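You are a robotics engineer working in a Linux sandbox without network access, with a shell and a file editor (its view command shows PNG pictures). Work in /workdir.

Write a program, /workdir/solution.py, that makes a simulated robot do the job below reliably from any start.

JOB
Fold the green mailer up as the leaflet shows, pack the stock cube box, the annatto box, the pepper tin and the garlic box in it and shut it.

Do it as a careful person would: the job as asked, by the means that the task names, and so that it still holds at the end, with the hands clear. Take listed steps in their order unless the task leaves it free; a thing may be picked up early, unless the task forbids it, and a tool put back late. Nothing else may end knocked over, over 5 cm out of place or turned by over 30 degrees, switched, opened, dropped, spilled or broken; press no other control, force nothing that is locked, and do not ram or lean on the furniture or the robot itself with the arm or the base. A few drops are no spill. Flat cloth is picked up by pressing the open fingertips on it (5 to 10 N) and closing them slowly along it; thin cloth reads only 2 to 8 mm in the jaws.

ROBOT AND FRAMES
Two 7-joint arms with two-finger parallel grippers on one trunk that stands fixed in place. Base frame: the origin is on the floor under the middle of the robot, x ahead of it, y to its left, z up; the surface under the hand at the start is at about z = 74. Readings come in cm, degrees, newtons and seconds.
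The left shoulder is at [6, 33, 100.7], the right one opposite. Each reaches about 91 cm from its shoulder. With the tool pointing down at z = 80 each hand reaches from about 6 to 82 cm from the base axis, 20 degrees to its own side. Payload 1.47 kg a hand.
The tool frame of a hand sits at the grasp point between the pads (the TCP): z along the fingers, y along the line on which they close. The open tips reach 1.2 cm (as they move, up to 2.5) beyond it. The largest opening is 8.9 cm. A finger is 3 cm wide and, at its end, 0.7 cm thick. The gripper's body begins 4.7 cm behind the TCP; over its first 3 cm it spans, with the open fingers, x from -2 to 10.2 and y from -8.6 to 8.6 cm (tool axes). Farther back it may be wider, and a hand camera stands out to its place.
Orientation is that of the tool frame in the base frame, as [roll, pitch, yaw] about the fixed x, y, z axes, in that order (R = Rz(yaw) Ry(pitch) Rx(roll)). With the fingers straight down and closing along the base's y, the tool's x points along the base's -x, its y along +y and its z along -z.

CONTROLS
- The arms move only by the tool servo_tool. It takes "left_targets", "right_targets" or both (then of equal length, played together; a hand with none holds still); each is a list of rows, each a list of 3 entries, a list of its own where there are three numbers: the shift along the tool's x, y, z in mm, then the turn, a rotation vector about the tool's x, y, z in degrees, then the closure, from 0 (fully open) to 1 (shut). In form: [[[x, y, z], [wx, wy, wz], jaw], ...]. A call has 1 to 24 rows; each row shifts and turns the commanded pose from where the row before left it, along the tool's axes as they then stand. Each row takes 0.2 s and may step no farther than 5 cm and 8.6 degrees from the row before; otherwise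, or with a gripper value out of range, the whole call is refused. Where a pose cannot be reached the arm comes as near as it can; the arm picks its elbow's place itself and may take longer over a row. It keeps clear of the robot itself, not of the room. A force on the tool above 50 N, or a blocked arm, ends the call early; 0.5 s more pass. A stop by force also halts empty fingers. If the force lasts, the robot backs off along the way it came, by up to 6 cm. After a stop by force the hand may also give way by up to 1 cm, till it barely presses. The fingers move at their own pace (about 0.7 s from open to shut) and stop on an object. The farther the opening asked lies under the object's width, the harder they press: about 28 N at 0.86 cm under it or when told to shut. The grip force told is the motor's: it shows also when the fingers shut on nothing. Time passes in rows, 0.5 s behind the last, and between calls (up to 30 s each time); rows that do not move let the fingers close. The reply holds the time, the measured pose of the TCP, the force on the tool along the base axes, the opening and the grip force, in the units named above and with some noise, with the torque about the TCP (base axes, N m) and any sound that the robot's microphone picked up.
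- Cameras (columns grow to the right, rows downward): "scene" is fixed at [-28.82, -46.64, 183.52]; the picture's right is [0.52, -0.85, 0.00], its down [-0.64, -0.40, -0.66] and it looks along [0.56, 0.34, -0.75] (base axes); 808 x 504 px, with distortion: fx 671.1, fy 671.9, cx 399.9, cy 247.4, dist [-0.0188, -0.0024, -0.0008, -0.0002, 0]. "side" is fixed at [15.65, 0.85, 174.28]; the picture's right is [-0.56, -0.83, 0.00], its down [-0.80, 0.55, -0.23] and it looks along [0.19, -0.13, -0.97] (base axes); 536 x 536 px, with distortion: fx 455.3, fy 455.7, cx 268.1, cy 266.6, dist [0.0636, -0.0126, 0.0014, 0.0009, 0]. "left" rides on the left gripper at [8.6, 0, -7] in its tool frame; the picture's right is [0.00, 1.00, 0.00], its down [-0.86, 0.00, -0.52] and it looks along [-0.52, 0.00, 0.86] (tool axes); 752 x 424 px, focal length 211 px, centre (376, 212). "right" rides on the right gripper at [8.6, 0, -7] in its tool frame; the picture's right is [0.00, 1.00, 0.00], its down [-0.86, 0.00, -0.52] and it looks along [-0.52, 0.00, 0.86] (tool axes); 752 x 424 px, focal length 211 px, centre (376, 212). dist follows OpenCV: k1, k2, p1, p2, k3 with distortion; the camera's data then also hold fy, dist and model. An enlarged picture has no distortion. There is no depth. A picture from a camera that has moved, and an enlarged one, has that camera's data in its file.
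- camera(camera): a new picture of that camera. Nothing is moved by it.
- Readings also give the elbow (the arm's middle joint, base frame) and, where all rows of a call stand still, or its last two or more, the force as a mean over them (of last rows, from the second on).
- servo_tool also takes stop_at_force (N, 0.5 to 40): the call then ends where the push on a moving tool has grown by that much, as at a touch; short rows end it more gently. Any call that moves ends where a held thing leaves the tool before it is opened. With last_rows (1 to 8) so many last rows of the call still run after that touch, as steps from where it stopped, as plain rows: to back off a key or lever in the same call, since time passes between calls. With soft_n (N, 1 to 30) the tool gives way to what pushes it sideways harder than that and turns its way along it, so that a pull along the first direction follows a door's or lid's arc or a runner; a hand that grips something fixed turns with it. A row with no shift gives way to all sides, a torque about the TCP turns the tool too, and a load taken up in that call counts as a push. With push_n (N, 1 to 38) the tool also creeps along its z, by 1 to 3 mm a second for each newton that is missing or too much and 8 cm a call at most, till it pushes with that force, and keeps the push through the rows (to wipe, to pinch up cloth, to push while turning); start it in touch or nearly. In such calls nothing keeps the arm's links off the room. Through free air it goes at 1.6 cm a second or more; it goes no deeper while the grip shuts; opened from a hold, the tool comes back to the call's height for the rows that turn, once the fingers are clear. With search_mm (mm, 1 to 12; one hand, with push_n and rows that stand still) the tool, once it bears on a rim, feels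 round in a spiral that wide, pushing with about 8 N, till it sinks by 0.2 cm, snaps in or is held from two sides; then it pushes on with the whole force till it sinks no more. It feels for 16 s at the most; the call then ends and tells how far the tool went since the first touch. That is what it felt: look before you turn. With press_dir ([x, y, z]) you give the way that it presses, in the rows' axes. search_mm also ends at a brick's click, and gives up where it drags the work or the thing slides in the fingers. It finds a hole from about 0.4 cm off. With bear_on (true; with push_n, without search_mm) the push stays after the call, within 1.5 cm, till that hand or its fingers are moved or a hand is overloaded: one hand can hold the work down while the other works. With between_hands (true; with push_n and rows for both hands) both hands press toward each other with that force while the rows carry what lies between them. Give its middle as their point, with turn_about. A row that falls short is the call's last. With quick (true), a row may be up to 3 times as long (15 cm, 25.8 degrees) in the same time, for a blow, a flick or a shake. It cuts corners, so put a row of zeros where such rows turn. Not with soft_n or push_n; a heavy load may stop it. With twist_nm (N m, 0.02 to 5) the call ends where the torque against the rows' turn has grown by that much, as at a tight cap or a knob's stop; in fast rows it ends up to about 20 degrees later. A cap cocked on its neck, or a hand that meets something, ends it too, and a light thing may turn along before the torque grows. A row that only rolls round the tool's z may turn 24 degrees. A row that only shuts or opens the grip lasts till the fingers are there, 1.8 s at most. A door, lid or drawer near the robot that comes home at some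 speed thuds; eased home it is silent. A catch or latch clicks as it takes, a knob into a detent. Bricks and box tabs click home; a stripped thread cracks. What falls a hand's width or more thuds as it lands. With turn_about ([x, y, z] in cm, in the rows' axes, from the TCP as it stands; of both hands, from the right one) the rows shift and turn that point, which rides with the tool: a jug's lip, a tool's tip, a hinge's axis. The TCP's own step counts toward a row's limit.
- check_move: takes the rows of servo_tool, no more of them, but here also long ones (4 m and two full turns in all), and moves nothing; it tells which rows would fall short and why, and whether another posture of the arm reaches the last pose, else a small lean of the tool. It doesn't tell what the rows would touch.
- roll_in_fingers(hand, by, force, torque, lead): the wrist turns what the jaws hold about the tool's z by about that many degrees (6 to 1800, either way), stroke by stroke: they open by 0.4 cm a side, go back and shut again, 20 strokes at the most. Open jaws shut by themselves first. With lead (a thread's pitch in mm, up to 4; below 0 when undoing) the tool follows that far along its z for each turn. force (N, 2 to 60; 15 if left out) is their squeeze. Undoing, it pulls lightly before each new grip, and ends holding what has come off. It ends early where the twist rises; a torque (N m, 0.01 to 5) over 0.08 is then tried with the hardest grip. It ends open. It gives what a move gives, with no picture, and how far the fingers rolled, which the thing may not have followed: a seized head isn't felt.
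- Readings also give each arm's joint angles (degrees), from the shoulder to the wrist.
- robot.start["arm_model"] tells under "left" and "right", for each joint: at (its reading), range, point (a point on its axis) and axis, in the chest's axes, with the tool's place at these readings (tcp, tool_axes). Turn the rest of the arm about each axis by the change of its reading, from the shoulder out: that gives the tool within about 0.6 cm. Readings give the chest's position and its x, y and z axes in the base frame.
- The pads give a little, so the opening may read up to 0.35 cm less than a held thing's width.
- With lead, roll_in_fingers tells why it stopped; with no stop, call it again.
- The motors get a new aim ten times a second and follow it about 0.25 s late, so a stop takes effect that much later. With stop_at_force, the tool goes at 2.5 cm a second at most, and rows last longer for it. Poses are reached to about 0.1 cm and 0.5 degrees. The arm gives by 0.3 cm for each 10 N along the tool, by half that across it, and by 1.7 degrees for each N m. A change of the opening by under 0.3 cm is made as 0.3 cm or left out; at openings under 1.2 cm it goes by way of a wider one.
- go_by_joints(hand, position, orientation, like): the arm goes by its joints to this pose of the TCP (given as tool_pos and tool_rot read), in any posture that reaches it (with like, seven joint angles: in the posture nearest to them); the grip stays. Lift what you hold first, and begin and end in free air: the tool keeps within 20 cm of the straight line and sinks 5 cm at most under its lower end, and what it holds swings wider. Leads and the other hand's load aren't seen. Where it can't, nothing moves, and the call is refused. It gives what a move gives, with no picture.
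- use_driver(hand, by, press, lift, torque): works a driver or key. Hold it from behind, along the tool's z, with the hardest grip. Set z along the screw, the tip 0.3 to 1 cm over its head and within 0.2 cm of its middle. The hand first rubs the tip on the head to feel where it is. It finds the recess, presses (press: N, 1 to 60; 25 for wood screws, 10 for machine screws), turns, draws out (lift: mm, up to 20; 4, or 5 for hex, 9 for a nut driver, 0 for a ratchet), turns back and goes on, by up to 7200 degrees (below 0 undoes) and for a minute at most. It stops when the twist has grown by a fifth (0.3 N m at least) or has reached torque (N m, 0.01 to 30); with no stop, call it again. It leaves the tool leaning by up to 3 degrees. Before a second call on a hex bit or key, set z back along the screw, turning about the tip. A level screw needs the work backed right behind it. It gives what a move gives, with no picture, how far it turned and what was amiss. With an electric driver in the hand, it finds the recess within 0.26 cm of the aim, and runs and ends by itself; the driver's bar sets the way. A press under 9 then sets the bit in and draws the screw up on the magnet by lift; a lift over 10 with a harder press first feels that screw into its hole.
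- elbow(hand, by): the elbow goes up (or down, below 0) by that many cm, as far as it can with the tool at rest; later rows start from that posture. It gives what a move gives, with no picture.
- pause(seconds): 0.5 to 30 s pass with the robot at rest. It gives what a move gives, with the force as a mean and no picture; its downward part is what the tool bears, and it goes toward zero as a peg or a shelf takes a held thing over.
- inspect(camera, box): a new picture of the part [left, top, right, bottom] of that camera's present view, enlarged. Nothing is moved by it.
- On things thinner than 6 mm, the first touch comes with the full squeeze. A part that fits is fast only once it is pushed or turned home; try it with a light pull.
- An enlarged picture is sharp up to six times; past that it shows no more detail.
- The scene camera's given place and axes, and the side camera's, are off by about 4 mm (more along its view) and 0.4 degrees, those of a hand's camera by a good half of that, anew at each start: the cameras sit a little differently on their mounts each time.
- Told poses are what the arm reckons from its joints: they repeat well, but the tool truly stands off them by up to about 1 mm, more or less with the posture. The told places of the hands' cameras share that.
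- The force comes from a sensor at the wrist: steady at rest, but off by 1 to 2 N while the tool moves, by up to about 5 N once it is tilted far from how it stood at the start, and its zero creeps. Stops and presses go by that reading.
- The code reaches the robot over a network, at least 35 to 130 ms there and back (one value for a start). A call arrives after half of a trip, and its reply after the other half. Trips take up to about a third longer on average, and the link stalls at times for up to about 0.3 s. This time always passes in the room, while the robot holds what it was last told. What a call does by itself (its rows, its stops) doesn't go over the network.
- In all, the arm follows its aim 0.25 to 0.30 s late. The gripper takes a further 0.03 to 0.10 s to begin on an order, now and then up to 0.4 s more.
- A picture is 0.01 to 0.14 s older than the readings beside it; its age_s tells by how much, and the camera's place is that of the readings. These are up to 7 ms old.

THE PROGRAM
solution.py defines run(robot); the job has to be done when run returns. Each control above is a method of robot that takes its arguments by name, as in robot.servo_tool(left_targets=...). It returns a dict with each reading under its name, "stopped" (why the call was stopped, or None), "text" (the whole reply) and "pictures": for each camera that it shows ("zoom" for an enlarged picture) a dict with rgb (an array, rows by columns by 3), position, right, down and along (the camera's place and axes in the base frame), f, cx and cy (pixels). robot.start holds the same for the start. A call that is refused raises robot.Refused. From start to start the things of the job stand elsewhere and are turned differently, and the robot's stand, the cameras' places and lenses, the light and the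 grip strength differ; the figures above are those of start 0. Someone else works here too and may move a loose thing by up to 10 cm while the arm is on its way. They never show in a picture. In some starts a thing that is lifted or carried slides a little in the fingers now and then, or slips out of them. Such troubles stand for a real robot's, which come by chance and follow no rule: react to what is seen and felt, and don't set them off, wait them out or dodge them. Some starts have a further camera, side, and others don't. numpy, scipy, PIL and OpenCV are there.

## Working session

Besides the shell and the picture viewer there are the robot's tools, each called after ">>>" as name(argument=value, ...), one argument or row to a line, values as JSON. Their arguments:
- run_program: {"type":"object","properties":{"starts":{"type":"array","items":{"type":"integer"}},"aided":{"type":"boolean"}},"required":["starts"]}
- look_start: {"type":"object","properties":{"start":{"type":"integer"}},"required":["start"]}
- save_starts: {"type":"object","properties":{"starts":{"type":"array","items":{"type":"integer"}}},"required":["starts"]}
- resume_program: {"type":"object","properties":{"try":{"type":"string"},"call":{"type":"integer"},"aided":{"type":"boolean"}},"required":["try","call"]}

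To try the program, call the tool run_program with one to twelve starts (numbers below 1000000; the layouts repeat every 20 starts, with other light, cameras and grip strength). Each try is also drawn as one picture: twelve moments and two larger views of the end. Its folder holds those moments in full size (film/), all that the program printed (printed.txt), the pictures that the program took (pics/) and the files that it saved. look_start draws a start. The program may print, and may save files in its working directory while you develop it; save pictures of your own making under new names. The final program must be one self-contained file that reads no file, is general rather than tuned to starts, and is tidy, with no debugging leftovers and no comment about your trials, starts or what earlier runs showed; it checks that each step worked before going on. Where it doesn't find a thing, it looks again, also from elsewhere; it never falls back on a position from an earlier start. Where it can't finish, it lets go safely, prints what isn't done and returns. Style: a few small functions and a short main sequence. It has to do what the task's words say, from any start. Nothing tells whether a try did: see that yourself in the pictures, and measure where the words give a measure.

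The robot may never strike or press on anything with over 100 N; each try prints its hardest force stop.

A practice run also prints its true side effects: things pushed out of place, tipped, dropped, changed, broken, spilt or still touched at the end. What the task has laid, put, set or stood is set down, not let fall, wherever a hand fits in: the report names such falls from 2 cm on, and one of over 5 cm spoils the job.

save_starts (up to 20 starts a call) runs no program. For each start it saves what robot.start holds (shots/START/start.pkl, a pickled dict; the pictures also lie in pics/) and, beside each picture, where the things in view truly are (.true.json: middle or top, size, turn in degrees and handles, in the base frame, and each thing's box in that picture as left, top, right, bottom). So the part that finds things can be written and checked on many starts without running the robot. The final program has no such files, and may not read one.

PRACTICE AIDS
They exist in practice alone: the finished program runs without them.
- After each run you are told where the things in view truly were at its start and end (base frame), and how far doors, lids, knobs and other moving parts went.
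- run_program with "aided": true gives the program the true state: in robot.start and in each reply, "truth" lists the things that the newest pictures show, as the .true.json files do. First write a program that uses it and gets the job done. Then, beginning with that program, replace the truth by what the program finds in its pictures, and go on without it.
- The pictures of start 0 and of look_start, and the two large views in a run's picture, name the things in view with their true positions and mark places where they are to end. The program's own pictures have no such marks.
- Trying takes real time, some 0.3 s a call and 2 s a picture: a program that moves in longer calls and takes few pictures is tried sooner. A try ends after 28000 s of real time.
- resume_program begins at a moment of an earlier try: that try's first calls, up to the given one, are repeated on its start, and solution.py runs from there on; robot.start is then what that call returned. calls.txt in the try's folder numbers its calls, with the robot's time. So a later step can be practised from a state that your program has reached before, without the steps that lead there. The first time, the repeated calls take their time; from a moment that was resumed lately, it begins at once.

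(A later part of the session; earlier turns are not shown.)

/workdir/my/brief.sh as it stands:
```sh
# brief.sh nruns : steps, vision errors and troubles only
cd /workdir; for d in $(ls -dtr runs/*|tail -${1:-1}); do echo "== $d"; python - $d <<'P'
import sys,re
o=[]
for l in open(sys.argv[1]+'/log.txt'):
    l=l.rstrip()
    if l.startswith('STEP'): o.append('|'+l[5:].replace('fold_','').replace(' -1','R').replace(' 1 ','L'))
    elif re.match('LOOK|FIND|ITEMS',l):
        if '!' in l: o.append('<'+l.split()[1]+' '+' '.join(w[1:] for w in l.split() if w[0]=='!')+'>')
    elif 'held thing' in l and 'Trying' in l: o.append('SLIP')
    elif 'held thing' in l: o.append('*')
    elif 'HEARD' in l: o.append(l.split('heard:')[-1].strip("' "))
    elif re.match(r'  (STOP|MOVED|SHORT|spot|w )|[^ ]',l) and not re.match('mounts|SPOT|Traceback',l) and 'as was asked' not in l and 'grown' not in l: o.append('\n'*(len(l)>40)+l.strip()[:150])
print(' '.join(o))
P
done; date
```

>>> run_program(
  starts=[21,22,27,38,35,36,37,39],
  aided=true,
)

```text
start 21: the program ran to its end; ended at 1350 s after 664 calls; force stops 0; side effects: none; picture: runs/067_start21/film.png
truly, at the start (base frame, cm): green mailer middle [31.7, 15.5, 74.1], turned -80.0 degrees; stock cube box middle [37.3, -19.4, 75.8], turned -75.0 degrees; green mailer inside top [32.1, 15.5, 74.3], turned -80.0 degrees; annatto box middle [43.9, -17.2, 75.8], turned -82.0 degrees; pepper tin middle [50.9, -16.5, 75.8], turned -76.0 degrees; garlic box middle [57.6, -14.3, 75.8], turned -80.0 degrees; seasoning board middle [48.1, -16.7, 75.6], turned -78.0 degrees; green mailer back wall middle [39.9, 17.0, 74.1], turned to -0.0 degrees (shut 90.0, open 0.0); green mailer lid middle [47.9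, 18.4, 74.1], turned to -0.0 degrees (shut 90.0, open 0.0); green mailer right lid wing middle [49.8, 8.3, 74.1], turned to 0.0 degrees (shut 90.0, open 0.0); green mailer right back ear middle [41.8, 5.8, 74.1], turned to 0.0 degrees (shut 90.0, open 0.0); green mailer tuck flap middle [55.6, 19.9, 74.1], turned to -0.0 degrees (shut 90.0, open 0.0); green mailer left lid wing middle [46.1, 28.6, 74.1], turned to 0.0 degrees (shut 90.0, open 0.0); green mailer left back ear middle [37.7, 28.1, 74.1], turned to 0.0 degrees (shut 90.0, open 0.0); green mailer right outer wall middle [34.0, 3.4, 74.1], turned to -0.0 degrees (shut 90.0, open 0.0); green mailer right inner wall middle [35.1, -2.9, 74.1], turned to 0.0 degrees (shut 90.0, open 0.0)
truly, at the end (base frame, cm): green mailer middle [34.2, 16.5, 74.1], turned -76.0 degrees; stock cube box middle [34.7, 19.7, 75.1], turned 15.0 degrees; green mailer inside top [34.5, 16.6, 74.3], turned -76.0 degrees; annatto box middle [35.0, 13.5, 75.1], turned 15.0 degrees; pepper tin middle [35.8, 13.7, 76.8], turned 15.0 degrees; garlic box middle [33.6, 19.4, 76.8], turned -166.0 degrees; green mailer left wall top middle [31.9, 25.3, 80.0], turned to 80.5 degrees (shut 90.0, open 0.0); green mailer left lid wing middle [32.1, 24.3, 77.8], turned to 94.2 degrees (shut 90.0, open 0.0); green mailer right wall top middle [36.4, 7.8, 80.0], turned to 84.1 degrees (shut 90.0, open 0.0); green mailer left outer wall middle [31.8, 25.6, 77.1], turned to 89.6 degrees (shut 90.0, open 0.0); green mailer left inner wall middle [32.0, 24.9, 77.2], turned to 98.7 degrees (shut 90.0, open 0.0); green mailer left back ear middle [34.8, 26.0, 76.9], turned to 89.5 degrees (shut 90.0, open 0.0); green mailer left front ear middle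 [28.9, 24.5, 77.0], turned to 89.5 degrees (shut 90.0, open 0.0); green mailer right front ear middle [33.4, 7.0, 77.0], turned to 89.5 degrees (shut 90.0, open 0.0); green mailer right lid wing middle [36.2, 8.7, 77.8], turned to 92.8 degrees (shut 90.0, open 0.0); green mailer right outer wall middle [36.5, 7.5, 77.1], turned to 89.5 degrees (shut 90.0, open 0.0)
truly, parts that move: green mailer back wall turns from 90 (shut) to 0 (open) degrees: -0 at the start, -0.1 to 145.6 on the way, 91.3 at the end; green mailer lid turns from 90 (shut) to 0 (open) degrees: -0 at the start, -6.5 to 89.5 on the way, 89.4 at the end; green mailer right lid wing turns from 90 (shut) to 0 (open) degrees: 0 at the start, 0 to 156.8 on the way, 92.8 at the end; green mailer right back ear turns from 90 (shut) to 0 (open) degrees: 0 at the start, -21.9 to 152.6 on the way, 89.5 at the end; green mailer tuck flap turns from 90 (shut) to 0 (open) degrees: -0 at the start, -0 to 114.5 on the way, 90.2 at the end; green mailer left lid wing turns from 90 (shut) to 0 (open) degrees: 0 at the start, 0 to 158.9 on the way, 94.2 at the end; green mailer left back ear turns from 90 (shut) to 0 (open) degrees: 0 at the start, -9.5 to 155.4 on the way, 89.5 at the end; green mailer right outer wall turns from 90 (shut) to 0 (open) degrees: -0 at the start, -1.2 to 90.4 on the way, 89.5 at the end

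start 22: the program ran to its end; ended at 1432 s after 688 calls; force stops 0; side effects: none; picture: runs/067_start22/film.png
truly, at the start (base frame, cm): green mailer middle [34.2, 19.3, 74.1], turned -113.0 degrees; stock cube box middle [34.1, -14.6, 75.8], turned -110.0 degrees; green mailer inside top [34.5, 19.1, 74.3], turned -113.0 degrees; annatto box middle [40.8, -16.6, 75.8], turned -117.0 degrees; pepper tin middle [46.9, -20.2, 75.8], turned -111.0 degrees; garlic box middle [53.6, -22.2, 75.8], turned -115.0 degrees; seasoning board middle [44.5, -18.7, 75.6], turned -113.0 degrees; green mailer lid middle [49.3, 12.9, 74.1], turned to -0.0 degrees (shut 90.0, open 0.0); green mailer back wall middle [41.8, 16.1, 74.1], turned to -0.0 degrees (shut 90.0, open 0.0); green mailer right lid wing middle [45.4, 3.4, 74.1], turned to 0.0 degrees (shut 90.0, open 0.0); green mailer right back ear middle [37.3, 5.6, 74.1], turned to 0.0 degrees (shut 90.0, open 0.0); green mailer tuck flap middle [56.5, 9.9, 74.1], turned to -0.0 degrees (shut 90.0, open 0.0); green mailer left lid wing middle [53.4, 22.4, 74.1], turned to 0.0 degrees (shut 90.0, open 0.0); green mailer left back ear middle [46.1, 26.6, 74.1], turned to 0.0 degrees (shut 90.0, open 0.0); green mailer right outer wall middle [29.4, 8.0, 74.1], turned to -0.0 degrees (shut 90.0, open 0.0); green mailer right wall top middle [28.2, 5.0, 74.1], turned to 0.0 degrees (shut 90.0, open 0.0)
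truly, at the end (base frame, cm): green mailer middle [36.9, 17.4, 74.1], turned -75.0 degrees; stock cube box middle [37.5, 20.4, 75.1], turned 15.0 degrees; annatto box middle [38.8, 14.6, 75.1], turned 15.0 degrees; pepper tin middle [38.5, 14.5, 76.8], turned 15.0 degrees; garlic box middle [36.5, 20.2, 76.8], turned 15.0 degrees; green mailer left wall top middle [34.6, 26.1, 80.0], turned to 85.6 degrees (shut 90.0, open 0.0); green mailer right wall top middle [39.2, 8.6, 80.0], turned to 84.1 degrees (shut 90.0, open 0.0); green mailer left lid wing middle [34.9, 25.1, 77.8], turned to 94.5 degrees (shut 90.0, open 0.0); green mailer left outer wall middle [34.5, 26.4, 77.1], turned to 89.5 degrees (shut 90.0, open 0.0); green mailer left inner wall middle [34.7, 25.7, 77.2], turned to 93.6 degrees (shut 90.0, open 0.0); green mailer left front ear middle [31.6, 25.3, 77.0], turned to 89.5 degrees (shut 90.0, open 0.0); green mailer left back ear middle [37.5, 26.8, 76.9], turned to 89.5 degrees (shut 90.0, open 0.0); green mailer right lid wing middle [38.9, 9.6, 77.8], turned to 93.9 degrees (shut 90.0, open 0.0); green mailer right outer wall middle [39.2, 8.3, 77.1], turned to 89.5 degrees (shut 90.0, open 0.0); green mailer right inner wall middle [39.1, 9.0, 77.2], turned to 95.1 degrees (shut 90.0, open 0.0); green mailer lid middle [36.9, 17.4, 79.9], turned to 89.6 degrees (shut 90.0, open 0.0)
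truly, parts that move: green mailer lid turns from 90 (shut) to 0 (open) degrees: -0 at the start, -7.3 to 89.6 on the way, 89.6 at the end; green mailer back wall turns from 90 (shut) to 0 (open) degrees: -0 at the start, -0.1 to 145.4 on the way, 91.3 at the end; green mailer right lid wing turns from 90 (shut) to 0 (open) degrees: 0 at the start, 0 to 158.2 on the way, 93.9 at the end; green mailer right back ear turns from 90 (shut) to 0 (open) degrees: 0 at the start, -21.4 to 151.4 on the way, 89.5 at the end; green mailer tuck flap turns from 90 (shut) to 0 (open) degrees: -0 at the start, -0 to 115.6 on the way, 90 at the end; green mailer left lid wing turns from 90 (shut) to 0 (open) degrees: 0 at the start, 0 to 159.4 on the way, 94.5 at the end; green mailer left back ear turns from 90 (shut) to 0 (open) degrees: 0 at the start, -9.1 to 153.9 on the way, 89.5 at the end; green mailer right outer wall turns from 90 (shut) to 0 (open) degrees: -0 at the start, -1.9 to 90.4 on the way, 89.5 at the end

start 27: the program ran to its end; ended at 1406 s after 669 calls; force stops 0; side effects: none; picture: runs/067_start27/film.png
truly, at the start (base frame, cm): green mailer middle [35.0, 20.9, 74.1], turned -98.0 degrees; stock cube box middle [60.5, -0.8, 75.8], turned 166.0 degrees; green mailer inside top [35.4, 20.9, 74.3], turned -98.0 degrees; annatto box middle [59.2, -7.8, 75.8], turned 159.0 degrees; pepper tin middle [56.4, -14.2, 75.8], turned 165.0 degrees; garlic box middle [55.2, -21.2, 75.8], turned 161.0 degrees; green mailer back wall middle [43.2, 19.7, 74.1], turned to -0.0 degrees (shut 90.0, open 0.0); green mailer left back ear middle [44.7, 31.0, 74.1], turned to 0.0 degrees (shut 90.0, open 0.0); green mailer lid middle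 [51.3, 18.6, 74.1], turned to -0.0 degrees (shut 90.0, open 0.0); green mailer left outer wall middle [36.8, 33.1, 74.1], turned to -0.0 degrees (shut 90.0, open 0.0); green mailer right back ear middle [41.5, 8.5, 74.1], turned to 0.0 degrees (shut 90.0, open 0.0); green mailer left lid wing middle [52.8, 28.8, 74.1], turned to 0.0 degrees (shut 90.0, open 0.0); green mailer front wall middle [26.8, 22.1, 74.1], turned to -0.0 degrees (shut 90.0, open 0.0); green mailer left wall top middle [37.2, 36.3, 74.1], turned to 0.0 degrees (shut 90.0, open 0.0); green mailer right outer wall middle [33.3, 8.8, 74.1], turned to -0.0 degrees (shut 90.0, open 0.0); green mailer right lid wing middle [49.9, 8.4, 74.1], turned to 0.0 degrees (shut 90.0, open 0.0)
truly, at the end (base frame, cm): green mailer middle [34.8, 7.1, 74.1], turned -84.0 degrees; stock cube box middle [33.7, 10.0, 75.1], turned -174.0 degrees; green mailer inside top [35.2, 7.2, 74.3], turned -84.0 degrees; annatto box middle [35.7, 4.3, 75.1], turned -174.0 degrees; pepper tin middle [34.7, 4.1, 76.8], turned -174.0 degrees; garlic box middle [34.2, 10.0, 76.8], turned -174.0 degrees; green mailer left wall top middle [33.9, 16.1, 80.0], turned to 82.1 degrees (shut 90.0, open 0.0); green mailer left lid wing middle [34.0, 15.1, 77.8], turned to 94.2 degrees (shut 90.0, open 0.0); green mailer left outer wall middle [33.9, 16.4, 77.1], turned to 89.6 degrees (shut 90.0, open 0.0); green mailer right wall top middle [35.6, -1.9, 80.0], turned to 85.4 degrees (shut 90.0, open 0.0); green mailer left inner wall middle [34.0, 15.7, 77.2], turned to 97.1 degrees (shut 90.0, open 0.0); green mailer left front ear middle [30.9, 15.8, 77.0], turned to 89.5 degrees (shut 90.0, open 0.0); green mailer left back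 ear middle [36.9, 16.4, 76.9], turned to 89.5 degrees (shut 90.0, open 0.0); green mailer right front ear middle [32.6, -2.1, 77.0], turned to 89.5 degrees (shut 90.0, open 0.0); green mailer right lid wing middle [35.6, -1.0, 77.7], turned to 91.7 degrees (shut 90.0, open 0.0); green mailer right outer wall middle [35.7, -2.2, 77.1], turned to 89.5 degrees (shut 90.0, open 0.0)
truly, parts that move: green mailer back wall turns from 90 (shut) to 0 (open) degrees: -0 at the start, -0.1 to 145.6 on the way, 91.3 at the end; green mailer left back ear turns from 90 (shut) to 0 (open) degrees: 0 at the start, -9.4 to 154.1 on the way, 89.5 at the end; green mailer lid turns from 90 (shut) to 0 (open) degrees: -0 at the start, -6.4 to 89.6 on the way, 89.6 at the end; green mailer left outer wall turns from 90 (shut) to 0 (open) degrees: -0 at the start, -0 to 90.5 on the way, 89.6 at the end; green mailer right back ear turns from 90 (shut) to 0 (open) degrees: 0 at the start, -21.8 to 150.4 on the way, 89.5 at the end; green mailer left lid wing turns from 90 (shut) to 0 (open) degrees: 0 at the start, 0 to 159 on the way, 94.2 at the end; green mailer front wall turns from 90 (shut) to 0 (open) degrees: -0 at the start, -0 to 140.3 on the way, 89.1 at the end; green mailer left wall top turns from 90 (shut) to 0 (open) degrees: 0 at the start, 0 to 91.5 on the way, 82.1 at the end

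start 38: the program ran to its end; ended at 1432 s after 667 calls; force stops 0; side effects: none; picture: runs/067_start38/film.png
truly, at the start (base frame, cm): green mailer middle [43.1, 26.3, 74.1], turned -78.0 degrees; stock cube box middle [72.2, -16.3, 75.8], turned 96.0 degrees; green mailer inside top [43.5, 26.4, 74.3], turned -78.0 degrees; annatto box middle [65.2, -17.4, 75.8], turned 89.0 degrees; pepper tin middle [58.2, -16.9, 75.8], turned 95.0 degrees; garlic box middle [51.2, -18.0, 75.8], turned 91.0 degrees; green mailer right outer wall middle [45.6, 14.3, 74.1], turned to -0.0 degrees (shut 90.0, open 0.0); green mailer right front ear middle [37.4, 13.5, 74.1], turned to -0.0 degrees (shut 90.0, open 0.0); green mailer right wall top middle [46.2, 11.1, 74.1], turned to 0.0 degrees (shut 90.0, open 0.0); green mailer front wall middle [35.0, 24.6, 74.1], turned to 0.0 degrees (shut 90.0, open 0.0); green mailer right back ear middle [53.4, 16.9, 74.1], turned to 0.0 degrees (shut 90.0, open 0.0); green mailer right inner wall middle [46.9, 8.0, 74.1], turned to 0.0 degrees (shut 90.0, open 0.0); green mailer back wall middle [51.2, 28.0, 74.1], turned to -0.0 degrees (shut 90.0, open 0.0); seasoning board middle [61.0, -17.2, 75.6], turned 93.0 degrees; green mailer right lid wing middle [61.3, 19.6, 74.1], turned to 0.0 degrees (shut 90.0, open 0.0); green mailer lid middle [59.2, 29.7, 74.1], turned to -0.0 degrees (shut 90.0, open 0.0)
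truly, at the end (base frame, cm): green mailer middle [44.2, 22.2, 74.1], turned -69.0 degrees; stock cube box middle [43.2, 24.8, 75.1], turned 22.0 degrees; green mailer inside top [44.6, 22.4, 74.3], turned -69.0 degrees; annatto box middle [45.5, 19.3, 75.1], turned -159.0 degrees; pepper tin middle [46.0, 19.7, 76.8], turned -158.0 degrees; garlic box middle [43.8, 25.2, 76.8], turned -158.0 degrees; green mailer left wall top middle [41.0, 30.7, 80.0], turned to 82.5 degrees (shut 90.0, open 0.0); green mailer right wall top middle [47.4, 13.8, 80.0], turned to 81.8 degrees (shut 90.0, open 0.0); green mailer left front ear middle [38.1, 29.6, 77.0], turned to 89.5 degrees (shut 90.0, open 0.0); green mailer left outer wall middle [40.8, 31.0, 77.1], turned to 89.6 degrees (shut 90.0, open 0.0); green mailer left lid wing middle [41.3, 29.7, 77.7], turned to 94.7 degrees (shut 90.0, open 0.0); green mailer left inner wall middle [41.1, 30.3, 77.2], turned to 96.7 degrees (shut 90.0, open 0.0); green mailer right front ear middle [44.5, 12.7, 77.0], turned to 89.5 degrees (shut 90.0, open 0.0); green mailer left back ear middle [43.7, 31.7, 76.9], turned to 89.5 degrees (shut 90.0, open 0.0); green mailer right outer wall middle [47.5, 13.5, 77.1], turned to 89.6 degrees (shut 90.0, open 0.0); green mailer right lid wing middle [47.1, 14.7, 77.7], turned to 94.3 degrees (shut 90.0, open 0.0)
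truly, parts that move: green mailer right outer wall turns from 90 (shut) to 0 (open) degrees: -0 at the start, -0.5 to 90.4 on the way, 89.6 at the end; green mailer right front ear turns from 90 (shut) to 0 (open) degrees: -0 at the start, -6.7 to 153.3 on the way, 89.5 at the end; green mailer right wall top turns from 90 (shut) to 0 (open) degrees: 0 at the start, -0.4 to 99.2 on the way, 81.8 at the end; green mailer front wall turns from 90 (shut) to 0 (open) degrees: 0 at the start, 0 to 139.6 on the way, 89.1 at the end; green mailer right back ear turns from 90 (shut) to 0 (open) degrees: 0 at the start, -19.7 to 151.8 on the way, 89.5 at the end; green mailer right inner wall turns from 90 (shut) to 0 (open) degrees: 0 at the start, 0 to 109.3 on the way, 97.4 at the end; green mailer back wall turns from 90 (shut) to 0 (open) degrees: -0 at the start, -0.1 to 144.8 on the way, 91.3 at the end; green mailer right lid wing turns from 90 (shut) to 0 (open) degrees: 0 at the start, -0.1 to 158.9 on the way, 94.3 at the end

start 35: the program ran to its end; ended at 1514 s after 749 calls; force stops 0; side effects: ml goods was pushed out of place; picture: runs/067_start35/film.png
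truly, at the start (base frame, cm): green mailer middle [37.4, 13.9, 74.1], turned -102.0 degrees; stock cube box middle [43.6, -12.7, 75.8], turned -90.0 degrees; green mailer inside top [37.8, 13.8, 74.3], turned -102.0 degrees; annatto box middle [50.6, -12.3, 75.8], turned -97.0 degrees; pepper tin middle [57.5, -13.5, 75.8], turned -91.0 degrees; garlic box middle [64.6, -13.0, 75.8], turned -95.0 degrees; green mailer back wall middle [45.6, 12.2, 74.1], turned to -0.0 degrees (shut 90.0, open 0.0); green mailer lid middle [53.5, 10.5, 74.1], turned to -0.0 degrees (shut 90.0, open 0.0); green mailer left back ear middle [47.8, 23.3, 74.1], turned to 0.0 degrees (shut 90.0, open 0.0); seasoning board middle [54.8, -12.9, 75.6], turned -93.0 degrees; green mailer right back ear middle [43.1, 1.1, 74.1], turned to 0.0 degrees (shut 90.0, open 0.0); green mailer left outer wall middle [40.0, 25.9, 74.1], turned to -0.0 degrees (shut 90.0, open 0.0); green mailer left lid wing middle [55.7, 20.6, 74.1], turned to 0.0 degrees (shut 90.0, open 0.0); green mailer right lid wing middle [51.4, 0.4, 74.1], turned to 0.0 degrees (shut 90.0, open 0.0); green mailer right outer wall middle [34.9, 1.9, 74.1], turned to -0.0 degrees (shut 90.0, open 0.0); green mailer front wall middle [29.3, 15.6, 74.1], turned to 0.0 degrees (shut 90.0, open 0.0)
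truly, at the end (base frame, cm): green mailer middle [39.9, 22.9, 74.1], turned -70.0 degrees; stock cube box middle [38.6, 25.6, 75.1], turned 21.0 degrees; green mailer inside top [40.3, 23.1, 74.3], turned -70.0 degrees; annatto box middle [41.0, 20.1, 75.1], turned -159.0 degrees; pepper tin middle [41.5, 20.3, 76.8], turned -160.0 degrees; garlic box middle [38.8, 25.6, 76.8], turned -159.0 degrees; green mailer left wall top middle [36.8, 31.4, 80.0], turned to 83.0 degrees (shut 90.0, open 0.0); green mailer right wall top middle [43.1, 14.5, 80.0], turned to 84.3 degrees (shut 90.0, open 0.0); green mailer left lid wing middle [37.2, 30.5, 77.7], turned to 94.3 degrees (shut 90.0, open 0.0); green mailer left outer wall middle [36.7, 31.7, 77.1], turned to 89.6 degrees (shut 90.0, open 0.0); green mailer left front ear middle [34.0, 30.3, 77.0], turned to 89.5 degrees (shut 90.0, open 0.0); green mailer left inner wall middle [37.0, 31.0, 77.2], turned to 96.2 degrees (shut 90.0, open 0.0); green mailer left back ear middle [39.6, 32.4, 76.9], turned to 89.5 degrees (shut 90.0, open 0.0); green mailer right front ear middle [40.2, 13.4, 77.0], turned to 89.5 degrees (shut 90.0, open 0.0); green mailer right lid wing middle [42.8, 15.3, 77.7], turned to 91.4 degrees (shut 90.0, open 0.0); green mailer right outer wall middle [43.2, 14.1, 77.1], turned to 89.5 degrees (shut 90.0, open 0.0)
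truly, parts that move: green mailer back wall turns from 90 (shut) to 0 (open) degrees: -0 at the start, -0.1 to 145 on the way, 91.3 at the end; green mailer lid turns from 90 (shut) to 0 (open) degrees: -0 at the start, -6.7 to 89.9 on the way, 89.9 at the end; green mailer left back ear turns from 90 (shut) to 0 (open) degrees: 0 at the start, -8.5 to 152.6 on the way, 89.5 at the end; green mailer right back ear turns from 90 (shut) to 0 (open) degrees: 0 at the start, -20.3 to 151.3 on the way, 89.5 at the end; green mailer left outer wall turns from 90 (shut) to 0 (open) degrees: -0 at the start, -0.1 to 90.4 on the way, 89.6 at the end; green mailer left lid wing turns from 90 (shut) to 0 (open) degrees: 0 at the start, 0 to 159.2 on the way, 94.3 at the end; green mailer right lid wing turns from 90 (shut) to 0 (open) degrees: 0 at the start, 0 to 154.2 on the way, 91.4 at the end; green mailer right outer wall turns from 90 (shut) to 0 (open) degrees: -0 at the start, -0 to 90.4 on the way, 89.5 at the end

start 36: the program ran to its end; ended at 323 s after 191 calls; force stops 0; side effects: none; picture: runs/067_start36/film.png
truly, at the start (base frame, cm): green mailer middle [31.8, 21.8, 74.1], turned -91.0 degrees; stock cube box middle [33.7, -28.4, 75.8], turned -4.0 degrees; green mailer inside top [32.2, 21.8, 74.3], turned -91.0 degrees; annatto box middle [33.8, -21.4, 75.8], turned -11.0 degrees; pepper tin middle [35.5, -14.5, 75.8], turned -5.0 degrees; garlic box middle [35.6, -7.5, 75.8], turned -9.0 degrees; green mailer back wall middle [40.1, 21.6, 74.1], turned to -0.0 degrees (shut 90.0, open 0.0); green mailer lid middle [48.2, 21.4, 74.1], turned to -0.0 degrees (shut 90.0, open 0.0); green mailer right back ear middle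 [39.7, 10.3, 74.1], turned to 0.0 degrees (shut 90.0, open 0.0); green mailer right lid wing middle [48.0, 11.1, 74.1], turned to 0.0 degrees (shut 90.0, open 0.0); green mailer tuck flap middle [56.0, 21.3, 74.1], turned to -0.0 degrees (shut 90.0, open 0.0); green mailer right outer wall middle [31.5, 9.6, 74.1], turned to -0.0 degrees (shut 90.0, open 0.0); seasoning board middle [34.7, -17.2, 75.6], turned -7.0 degrees; green mailer right wall top middle [31.4, 6.3, 74.1], turned to 0.0 degrees (shut 90.0, open 0.0); green mailer left lid wing middle [48.5, 31.8, 74.1], turned to 0.0 degrees (shut 90.0, open 0.0); green mailer left back ear middle [40.2, 33.0, 74.1], turned to 0.0 degrees (shut 90.0, open 0.0)
truly, at the end (base frame, cm): green mailer middle [31.8, 21.9, 74.2], turned -91.0 degrees; stock cube box middle [33.7, -28.4, 75.8], turned -4.0 degrees; green mailer inside top [32.2, 21.9, 74.3], turned -91.0 degrees; annatto box middle [33.8, -21.4, 75.8], turned -11.0 degrees; pepper tin middle [35.5, -14.5, 75.8], turned -5.0 degrees; garlic box middle [35.6, -7.5, 75.8], turned -9.0 degrees; green mailer left inner wall middle [32.2, 40.5, 74.2], turned to -0.0 degrees (shut 90.0, open 0.0); green mailer left wall top middle [32.1, 37.3, 74.2], turned to -0.0 degrees (shut 90.0, open 0.0); green mailer right front ear middle [23.4, 10.7, 74.2], turned to 0.0 degrees (shut 90.0, open 0.0); green mailer left outer wall middle [32.0, 34.1, 74.2], turned to 0.0 degrees (shut 90.0, open 0.0); green mailer right inner wall middle [31.4, 3.2, 74.2], turned to -0.0 degrees (shut 90.0, open 0.0); green mailer left front ear middle [23.9, 33.4, 74.2], turned to 0.0 degrees (shut 90.0, open 0.0); green mailer right wall top middle [31.5, 6.4, 74.2], turned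 to -0.0 degrees (shut 90.0, open 0.0); green mailer right outer wall middle [31.5, 9.6, 74.2], turned to 0.0 degrees (shut 90.0, open 0.0); green mailer left back ear middle [40.2, 33.0, 74.2], turned to 0.2 degrees (shut 90.0, open 0.0); green mailer front wall middle [23.5, 22.0, 74.2], turned to -0.1 degrees (shut 90.0, open 0.0)
truly, parts that move: green mailer back wall turns from 90 (shut) to 0 (open) degrees: -0 at the start, -0.1 to -0 on the way, 0 at the end; green mailer lid turns from 90 (shut) to 0 (open) degrees: -0 at the start, -0 to 0.2 on the way, 0.2 at the end; green mailer right back ear turns from 90 (shut) to 0 (open) degrees: 0 at the start, 0 to 0.2 on the way, 0.2 at the end; green mailer right lid wing turns from 90 (shut) to 0 (open) degrees: 0 at the start, 0 to 0.4 on the way, 0.4 at the end; green mailer tuck flap turns from 90 (shut) to 0 (open) degrees: -0 at the start, -0 to -0 on the way, -0 at the end; green mailer right outer wall turns from 90 (shut) to 0 (open) degrees: -0 at the start, -0 to -0 on the way, 0 at the end; green mailer right wall top turns from 90 (shut) to 0 (open) degrees: 0 at the start, 0 to 0 on the way, -0 at the end; green mailer left lid wing turns from 90 (shut) to 0 (open) degrees: 0 at the start, 0 to 0.4 on the way, 0.4 at the end

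start 37: the program ran to its end; ended at 1389 s after 672 calls; force stops 0; side effects: none; picture: runs/067_start37/film.png
truly, at the start (base frame, cm): green mailer middle [32.2, -1.9, 74.1], turned -57.0 degrees; stock cube box middle [52.8, -37.5, 75.8], turned 63.0 degrees; green mailer inside top [32.6, -1.7, 74.3], turned -57.0 degrees; annatto box middle [46.3, -34.7, 75.8], turned 56.0 degrees; pepper tin middle [40.7, -30.5, 75.8], turned 62.0 degrees; garlic box middle [34.2, -27.7, 75.8], turned 58.0 degrees; seasoning board middle [42.9, -32.2, 75.6], turned 60.0 degrees; green mailer right inner wall middle [42.3, -17.6, 74.1], turned to 0.0 degrees (shut 90.0, open 0.0); green mailer right wall top middle [40.6, -14.9, 74.1], turned to 0.0 degrees (shut 90.0, open 0.0); green mailer right lid wing middle [51.7, -1.7, 74.1], turned to 0.0 degrees (shut 90.0, open 0.0); green mailer lid middle [46.1, 7.0, 74.1], turned to -0.0 degrees (shut 90.0, open 0.0); green mailer right back ear middle [45.2, -7.1, 74.1], turned to 0.0 degrees (shut 90.0, open 0.0); green mailer back wall middle [39.2, 2.6, 74.1], turned to -0.0 degrees (shut 90.0, open 0.0); green mailer right outer wall middle [38.8, -12.2, 74.1], turned to -0.0 degrees (shut 90.0, open 0.0); green mailer tuck flap middle [52.6, 11.1, 74.1], turned to -0.0 degrees (shut 90.0, open 0.0); green mailer right front ear middle [31.5, -15.9, 74.1], turned to -0.0 degrees (shut 90.0, open 0.0)
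truly, at the end (base frame, cm): green mailer middle [34.3, 6.2, 74.1], turned -83.0 degrees; stock cube box middle [34.8, 9.1, 75.1], turned 7.0 degrees; green mailer inside top [34.7, 6.3, 74.3], turned -83.0 degrees; annatto box middle [34.7, 2.9, 75.1], turned -172.0 degrees; pepper tin middle [34.6, 3.0, 76.8], turned -173.0 degrees; garlic box middle [33.6, 8.9, 76.8], turned -173.0 degrees; green mailer left wall top middle [33.1, 15.2, 80.0], turned to 80.9 degrees (shut 90.0, open 0.0); green mailer left lid wing middle [33.3, 14.2, 77.7], turned to 93.4 degrees (shut 90.0, open 0.0); green mailer left outer wall middle [33.1, 15.5, 77.1], turned to 89.6 degrees (shut 90.0, open 0.0); green mailer left inner wall middle [33.2, 14.8, 77.2], turned to 98.3 degrees (shut 90.0, open 0.0); green mailer left front ear middle [30.1, 14.8, 77.0], turned to 89.5 degrees (shut 90.0, open 0.0); green mailer right wall top middle [35.4, -2.7, 80.0], turned to 82.8 degrees (shut 90.0, open 0.0); green mailer left back ear middle [36.1, 15.5, 76.9], turned to 89.5 degrees (shut 90.0, open 0.0); green mailer right front ear middle [32.3, -3.1, 77.0], turned to 89.5 degrees (shut 90.0, open 0.0); green mailer lid middle [34.3, 6.2, 79.8], turned to 90.2 degrees (shut 90.0, open 0.0); green mailer right lid wing middle [35.3, -1.8, 77.7], turned to 92.8 degrees (shut 90.0, open 0.0)
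truly, parts that move: green mailer right inner wall turns from 90 (shut) to 0 (open) degrees: 0 at the start, 0 to 108.3 on the way, 96.4 at the end; green mailer right wall top turns from 90 (shut) to 0 (open) degrees: 0 at the start, -0.4 to 98.4 on the way, 82.8 at the end; green mailer right lid wing turns from 90 (shut) to 0 (open) degrees: 0 at the start, 0 to 157.1 on the way, 92.8 at the end; green mailer lid turns from 90 (shut) to 0 (open) degrees: -0 at the start, -6.8 to 90.2 on the way, 90.2 at the end; green mailer right back ear turns from 90 (shut) to 0 (open) degrees: 0 at the start, -23.4 to 151.8 on the way, 89.5 at the end; green mailer back wall turns from 90 (shut) to 0 (open) degrees: -0 at the start, -0.1 to 146.2 on the way, 91.3 at the end; green mailer right outer wall turns from 90 (shut) to 0 (open) degrees: -0 at the start, -1.7 to 90.4 on the way, 89.6 at the end; green mailer tuck flap turns from 90 (shut) to 0 (open) degrees: -0 at the start, -0 to 117.2 on the way, 89.4 at the end

start 39: the program ran to its end; ended at 1338 s after 649 calls; force stops 0; side effects: none; picture: runs/067_start39/film.png
truly, at the start (base frame, cm): green mailer middle [49.9, 24.7, 74.1], turned -103.0 degrees; stock cube box middle [48.7, -20.8, 75.8], turned -68.0 degrees; green mailer inside top [50.3, 24.7, 74.3], turned -103.0 degrees; annatto box middle [55.1, -17.8, 75.8], turned -75.0 degrees; pepper tin middle [61.9, -16.2, 75.8], turned -69.0 degrees; garlic box middle [68.3, -13.2, 75.8], turned -73.0 degrees; green mailer right front ear middle [39.5, 15.4, 74.1], turned to -0.0 degrees (shut 90.0, open 0.0); green mailer right outer wall middle [47.3, 12.8, 74.1], turned to -0.0 degrees (shut 90.0, open 0.0); green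 mailer right wall top middle [46.6, 9.6, 74.1], turned to 0.0 degrees (shut 90.0, open 0.0); green mailer right inner wall middle [45.9, 6.5, 74.1], turned to 0.0 degrees (shut 90.0, open 0.0); seasoning board middle [59.2, -16.8, 75.6], turned -71.0 degrees; green mailer front wall middle [41.9, 26.6, 74.1], turned to 0.0 degrees (shut 90.0, open 0.0); green mailer right back ear middle [55.4, 11.9, 74.1], turned to 0.0 degrees (shut 90.0, open 0.0); green mailer back wall middle [58.1, 22.9, 74.1], turned to -0.0 degrees (shut 90.0, open 0.0); green mailer right lid wing middle [63.8, 11.1, 74.1], turned to 0.0 degrees (shut 90.0, open 0.0); green mailer left front ear middle [44.5, 37.6, 74.1], turned to -0.0 degrees (shut 90.0, open 0.0)
truly, at the end (base frame, cm): green mailer middle [48.4, 18.3, 74.1], turned -76.0 degrees; stock cube box middle [47.6, 21.0, 75.1], turned 13.0 degrees; annatto box middle [49.1, 15.2, 75.1], turned 13.0 degrees; pepper tin middle [49.5, 15.3, 76.8], turned 14.0 degrees; garlic box middle [47.9, 21.1, 76.8], turned 14.0 degrees; green mailer left wall top middle [46.3, 27.1, 80.0], turned to 80.0 degrees (shut 90.0, open 0.0); green mailer right wall top middle [50.6, 9.5, 80.0], turned to 83.4 degrees (shut 90.0, open 0.0); green mailer left front ear middle [43.3, 26.4, 77.0], turned to 89.5 degrees (shut 90.0, open 0.0); green mailer left lid wing middle [46.6, 26.2, 77.7], turned to 93.7 degrees (shut 90.0, open 0.0); green mailer left outer wall middle [46.3, 27.4, 77.1], turned to 89.6 degrees (shut 90.0, open 0.0); green mailer left inner wall middle [46.4, 26.7, 77.2], turned to 99.2 degrees (shut 90.0, open 0.0); green mailer right front ear middle [47.6, 8.8, 77.0], turned to 89.5 degrees (shut 90.0, open 0.0); green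 mailer left back ear middle [49.2, 27.8, 76.9], turned to 89.5 degrees (shut 90.0, open 0.0); green mailer right lid wing middle [50.4, 10.4, 77.7], turned to 92.0 degrees (shut 90.0, open 0.0); green mailer right outer wall middle [50.6, 9.2, 77.1], turned to 89.6 degrees (shut 90.0, open 0.0); green mailer right inner wall middle [50.5, 9.9, 77.2], turned to 95.8 degrees (shut 90.0, open 0.0)
truly, parts that move: green mailer right front ear turns from 90 (shut) to 0 (open) degrees: -0 at the start, -7.6 to 154.1 on the way, 89.5 at the end; green mailer right outer wall turns from 90 (shut) to 0 (open) degrees: -0 at the start, -0.7 to 90.4 on the way, 89.6 at the end; green mailer right wall top turns from 90 (shut) to 0 (open) degrees: 0 at the start, -0.4 to 99.3 on the way, 83.4 at the end; green mailer right inner wall turns from 90 (shut) to 0 (open) degrees: 0 at the start, 0 to 106.9 on the way, 95.8 at the end; green mailer front wall turns from 90 (shut) to 0 (open) degrees: 0 at the start, 0 to 140.1 on the way, 89.1 at the end; green mailer right back ear turns from 90 (shut) to 0 (open) degrees: 0 at the start, -22.5 to 151.4 on the way, 89.5 at the end; green mailer back wall turns from 90 (shut) to 0 (open) degrees: -0 at the start, -0.1 to 145.9 on the way, 91.3 at the end; green mailer right lid wing turns from 90 (shut) to 0 (open) degrees: 0 at the start, 0 to 155.1 on the way, 92 at the end
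```

```bash
cd /workdir && sh my/brief.sh 8
```

```text
== runs/067_start36
|34 crease_walls 
Trying again: the edge slipped off the finger |72 crease_walls 
Trying again: the edge slipped off the finger |112 crease_walls 
Trying again: the edge slipped off the finger |152 crease_walls 
Trying again: the edge slipped off the finger 
<run_path>.Stuck: the step 'crease walls' did not work
== runs/067_start39
|33 crease_walls |95 set_back * |138 shift_mailer 22 11 |169 earR front |194 earR back |209 nudge back * |246 earLfront * |283 earLback |298 roll_side 1 w 0.91 click, click <323 y-0.2> |323 roll_sideR w 0.96 click, click <369 y+0.3> |369 wingR <383 y+0.3> |383 wing 1 |430 put_in stock cube box 3 set 0.8 |465 put_in annatto box -3 set 0.8 |500 put_in pepper tin -3 set 2.4 |535 put_in garlic box 3 set 2.4 |570 lower_lid 
MOVED 575 stock cube box [49.2, 21.5, 75.1] [47.7, 21.0, 75.1] 
MOVED 575 annatto box [50.9, 15.8, 75.1] [49.3, 15.2, 75.1] 
MOVED 575 pepper tin [51.2, 16.0, 76.8] [49.6, 15.3, 76.8] 
MOVED 575 garlic box [49.5, 21.7, 76.8] [48.0, 21.1, 76.8] |588 crease_tuck <617 lid+4.4 tuck-8.9> |617 tuck_in * <649 lid-3.1> DONE
== runs/067_start21
|32 crease_walls |91 set_back * |133 shift_mailer 22 11 |163 earR front |188 earR back |203 nudge back * |240 earLfront * |277 earLback |292 roll_side 1 w 0.94 click, click |317 roll_sideR w 0.94 click, click |363 wingR |377 wing 1 |424 put_in stock cube box 3 set 0.8 |481 put_in annatto box -3 set 1.3 |516 put_in pepper tin -3 set 2.5 |551 put_in garlic box 3 set 2.9 |586 lower_lid |604 crease_tuck |632 tuck_in * <664 tuck+9.8> DONE
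== runs/067_start37
spot seasoni 0.85 [-0.1 -0.8] 0 |34 crease_walls <45 y-0.3> |96 set_back * <138 y-0.3> |138 shift_mailer 22 11 |169 earR front <179 y-0.3> <194 y-0.3> |194 earR back |209 nudge back * |246 earLfront * |283 earLback |298 roll_side 1 w 0.91 click, click <323 y-0.4> |323 roll_sideR <335 y-0.2> w 0.91 click, click |369 wingR |383 wing 1 <404 y-0.4> <418 y-0.4> <430 y-0.3> |430 put_in stock cube box 3 <439 y-0.3> <452 y-0.3> <472 y-0.4> set 0.7 <487 y-0.2> |487 put_in annatto box -3 <507 y-0.3> set 0.8 |522 put_in pepper tin -3 <542 y-0.3> set 2.5 |557 put_in garlic box 3 <577 y-0.3> set 2.5 |592 lower_lid |610 crease_tuck <639 lid+3.8 tuck-6.1> |639 tuck_in * * DONE
== runs/067_start27
|32 crease_walls * |93 set_back * |136 shift_mailer 22 11 |166 earR front |191 earR back |206 nudge back * |242 earLfront * |279 earLback |294 roll_side 1 w 0.91 click, click |319 roll_sideR * * w 0.95 click, click <367 y+0.3 lid+3.2> |367 wingR <381 y+0.3> |381 wing 1 |428 put_in stock cube box 3 <470 x+0.3> set 0.7 |485 put_in annatto box -3 <505 x+0.3> set 0.7 |520 put_in pepper tin -3 set 2.4 |555 put_in garlic box 3 set 2.4 |590 lower_lid |608 crease_tuck <637 lid+3.8 tuck-5.8> |637 tuck_in * <669 tuck+10.0> DONE
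== runs/067_start38
|33 crease_walls |93 set_back * |136 shift_mailer 22 11 |166 earR front |191 earR back |206 nudge back * |243 earLfront * <280 Lfe+4.0> |280 earLback |295 roll_side 1 w 0.92 click, click <320 x+0.3> |320 roll_sideR w 0.95 click, click <366 y+0.5> |366 wingR <380 y+0.4> |380 wing 1 <415 x+0.4> |427 put_in stock cube box 3 spot stock c 0.42 [0.2 0. ] -1 <449 x+0.3> set 0.9 |464 put_in annatto box -3 <484 x+0.3> set 0.9 <499 x+0.2> |499 put_in pepper tin -3 
MOVED 505 pepper tin [58.2, -16.9, 75.8] [63.5, -16.1, 75.8] 
Trying again: the pepper tin is not where it was spot pepper  0.42 [-0.1 -0.4] 1 |519 put_in pepper tin -3 spot pepper  0.65 [ 0.2 -0.1] -7 <539 x+0.3> set 2.6 <554 x+0.2> |554 put_in garlic box 3 <574 x+0.3> set 2.6 <589 x+0.3> |589 lower_lid 
MOVED 594 annatto box [46.4, 19.5, 75.1] [45.6, 19.3, 75.2] |607 crease_tuck <618 y+0.3 lid+3.1> |635 tuck_in * <667 tuck+10.7> DONE
== runs/067_start22
|35 crease_walls |94 set_back * |136 shift_mailer 22 11 |167 earR front |192 earR back |207 nudge back * |244 earLfront * |281 earLback |296 roll_side 1 w 0.92 click, click |321 roll_sideR w 0.95 click, click |367 wingR |381 wing 1 |428 put_in stock cube box 3 <437 x+0.3> <470 x+0.2> set 0.8 |485 put_in annatto box -3 <505 x+0.3> set 1.3 |520 put_in pepper tin -3 <540 x+0.3> set 2.9 |555 put_in garlic box 3 
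MOVED 561 garlic box [53.6, -22.2, 75.8] [48.6, -20.3, 75.8] 
Trying again: the garlic box is not where it was spot garlic  0.42 [-0.1  0.3] -1 |575 put_in garlic box 3 set 2.5 |610 lower_lid |628 crease_tuck <639 lid+3.1> <656 lid+3.1> |656 tuck_in * <688 tuck+10.0> DONE
== runs/067_start35
|34 crease_walls |95 set_back * |137 shift_mailer 22 11 
MOVED 147 stock cube box [43.6, -12.7, 75.8] [51.9, -8.7, 75.8] 
MOVED 147 annatto box [50.6, -12.3, 75.8] [58.8, -10.3, 75.8] 
MOVED 147 pepper tin [57.5, -13.5, 75.8] [65.1, -13.5, 75.8] 
MOVED 147 garlic box [64.6, -13.0, 75.8] [71.9, -15.1, 75.8] |168 earR front |193 earR back |208 nudge back * 
MOVED 223 seasoning board [54.8, -12.9, 75.6] [62.6, -12.2, 75.6] |245 earLfront * |282 earLback |297 roll_side 1 w 0.97 click, click |322 roll_sideR w 0.97 click, click |368 wingR <382 y+0.2> |382 wing 1 |429 put_in stock cube box 3 spot stock c 0.62 [-0.4 -0.9] -0 
Trying again: the stock cube box is not where it was spot stock c 0.42 [-0.4 -0.9] -0 |471 put_in stock cube box 3 set 0.9 |506 put_in annatto box -3 spot annatto 0.65 [-0.3 -0.8] -1 
Trying again: the annatto box is not where it was spot annatto 0.42 [-0.3 -0.8] -1 |526 put_in annatto box -3 set 0.8 |561 put_in pepper tin -3 
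Trying again: the pepper tin is not where it was spot pepper  0.42 [-0.1 -0. ] -0 |581 put_in pepper tin -3 set 2.5 |616 put_in garlic box 3 
Trying again: the garlic box is not where it was spot garlic  0.42 [ 0.4 -0.3] 0 |636 put_in garlic box 3 set 2.5 |671 lower_lid |689 crease_tuck |717 tuck_in * DONE
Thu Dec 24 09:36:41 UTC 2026
```

```bash
cd /workdir; cut -c1-150 runs/067_start36/log.txt | head -32; echo; sed -n '1,3p;/shift_mailer/,/fold_ear/p' runs/067_start35/log.txt | cut -c1-170; sed -n '145,152p' runs/067_start35/calls.txt | cut -c1-200; for d in runs/067_*; do grep -h "shut \|dragged\|  led\|  open" $d/log.txt | cut -c1-40 | sed 's/F[lr].*//' | tr '\n' ';' | sed 's/  */ /g'; echo; done
```

```text
mounts -0.00 0.22 0.10 0.12 0.15 0.05 -0.10 0.27 -0.45 -0.25 -0.08 0.13
FIND 30 [31.8 21.8] -1 front=0 back=0 lid=0
ITEMS 34 [31.8 21.8] -1 front=0 back=0 lid=0
STEP 34 crease_walls
LOOK 44 [31.8 21.8] -1 front=0 back=-0 lid=1
  down -0.41 Fl[-2  1 26] Fr[0 0 4]
  peel -1 r16.96 ex2.3 Fl[-2  1 26] Fr[-10   0   4]
  peel 1 r16.35 ex-7.7 Fl[-3  1 26]
Trying again: the edge slipped off the finger
LOOK 72 [31.8 21.8] -1 front=-0 back=-0 lid=1
STEP 72 crease_walls
LOOK 83 [31.9 21.8] -1 front=-0 back=-0 lid=1
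  down -0.38 Fl[ 0  1 23] Fr[0 0 3]
  peel -1 r16.99 ex1.7 Fl[ 0  0 22] Fr[-9  0  4]
  peel 2 r16.32 ex-7.2 Fl[ 0  0 23]
Trying again: the edge slipped off the finger
LOOK 112 [31.8 21.8] -1 front=-0 back=-0 lid=1
STEP 112 crease_walls
LOOK 123 [31.9 21.8] -1 front=0 back=-0 lid=1
  down -0.44 Fl[ 0  0 22] Fr[-1  0  4]
  peel -1 r16.99 ex2.1 Fl[ 1  0 22] Fr[-10  -1   4]
  peel -0 r17.04 ex0.8 Fl[ 0  0 22] Fr[-8  3 -5]
  peel 3 r16.51 ex-7.8 Fl[ 0  0 22]
Trying again: the edge slipped off the finger
LOOK 152 [31.8 21.8] -1 front=-0 back=-0 lid=1
STEP 152 crease_walls
LOOK 163 [31.8 21.8] -1 front=0 back=-0 lid=1
  down -0.40 Fl[ 0  0 22] Fr[ 0 -1  4]
  peel -1 r16.98 ex2.0 Fl[ 0  0 22] Fr[-10   0   4]
  peel 1 r16.37 ex-8.0 Fl[ 0  0 22]
Trying again: the edge slipped off the finger
LOOK 191 [31.8 21.9] -1 front=0 back=-0 lid=1

mounts 0.03 -0.32 0.31 -0.12 0.04 -0.27 0.20 0.08 0.17 0.08 0.09 -0.14
FIND 29 [37.4 13.9] -12 front=0 back=0 lid=0
ITEMS 34 [37.4 13.9] -12 front=0 back=0 lid=0
STEP 137 shift_mailer 22 11
SPOT [37.3 14.1] -12 -> [45.4 21.9] 21 [-33.  24.] [-56. -37.]
LOOK 146 [37.5 14.1] -11 front=87 back=84 lid=0
  MOVED 147 stock cube box [43.6, -12.7, 75.8] [51.9, -8.7, 75.8]
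  MOVED 147 annatto box [50.6, -12.3, 75.8] [58.8, -10.3, 75.8]
  MOVED 147 pepper tin [57.5, -13.5, 75.8] [65.1, -13.5, 75.8]
  MOVED 147 garlic box [64.6, -13.0, 75.8] [71.9, -15.1, 75.8]
LOOK 160 [45.3 21.9] 20 front=86 back=81 lid=1
SPOT [45.3 21.9] 20 -> [45.4 21.9] 21 [-33.  24.] [-56. -37.]
LOOK 168 [45.3 21.9] 20 front=85 back=81 lid=1
STEP 168 fold_ear -1 front
145 314.2 s servo_tool
146 314.4 s camera
147 319.1 s servo_tool
148 321.1 s servo_tool
149 322.7 s servo_tool
150 324.3 s servo_tool
151 328.4 s go_by_joints
152 329.8 s servo_tool
 shut Li=111 Lt=69 Lfe=90 Lbe=90 ; dragged ; led Li=104 Lt=76; open; shut Ri=109 Rt=71 ; dragged ; led Ri=98 Rt=83; open;
 shut Li=109 Lt=71 Lfe=90 Lbe=90 ; dragged Li=107 Lt=73 ; led Li=100 Lt=80 ; open; shut Rt=72 Ri=108 ; dragged Rt=80 Ri=100 ; led Ri=97 Rt=83 front=89 ; open;
 shut Li=110 Lt=70 Lfe=90 Lbe=90 ; dragged Li=107 Lt=73 ; led Li=103 Lt=77 Rfe=89 ; open; shut Ri=109 Rt=72 ; dragged Ri=105 Rt=76 ; led Ri=97 Rt=82; open;
 shut Li=110 Lt=70 ; dragged ; led Li=103 Lt=78 ; open; shut Ri=107 Rt=74 ; dragged ; led Ri=98 Rt=82; open;

 shut Li=109 Lt=71 Lfe=90 Lbe=90 ; dragged Li=107 Lt=73 ; led Li=102 Lt=78; open; shut Ri=108 Rt=72 ; dragged ; led Ri=99 Rt=82 back=89 ; open;
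 shut Li=110 Lt=70 Lbe=90 ; dragged ; led Li=104 Lt=77 Rfe=89 ; open ; shut Ri=109 Rt=71 ; dragged Ri=106 Rt=74 ; led Ri=99 Rt=81; open;
 shut Li=110 Lt=70 Lfe=90 ; dragged ; led Li=102 Lt=78 Rfe=90 ; open; shut Ri=107 Rt=73 ; dragged ; led Ri=99 Rt=81; open;
```

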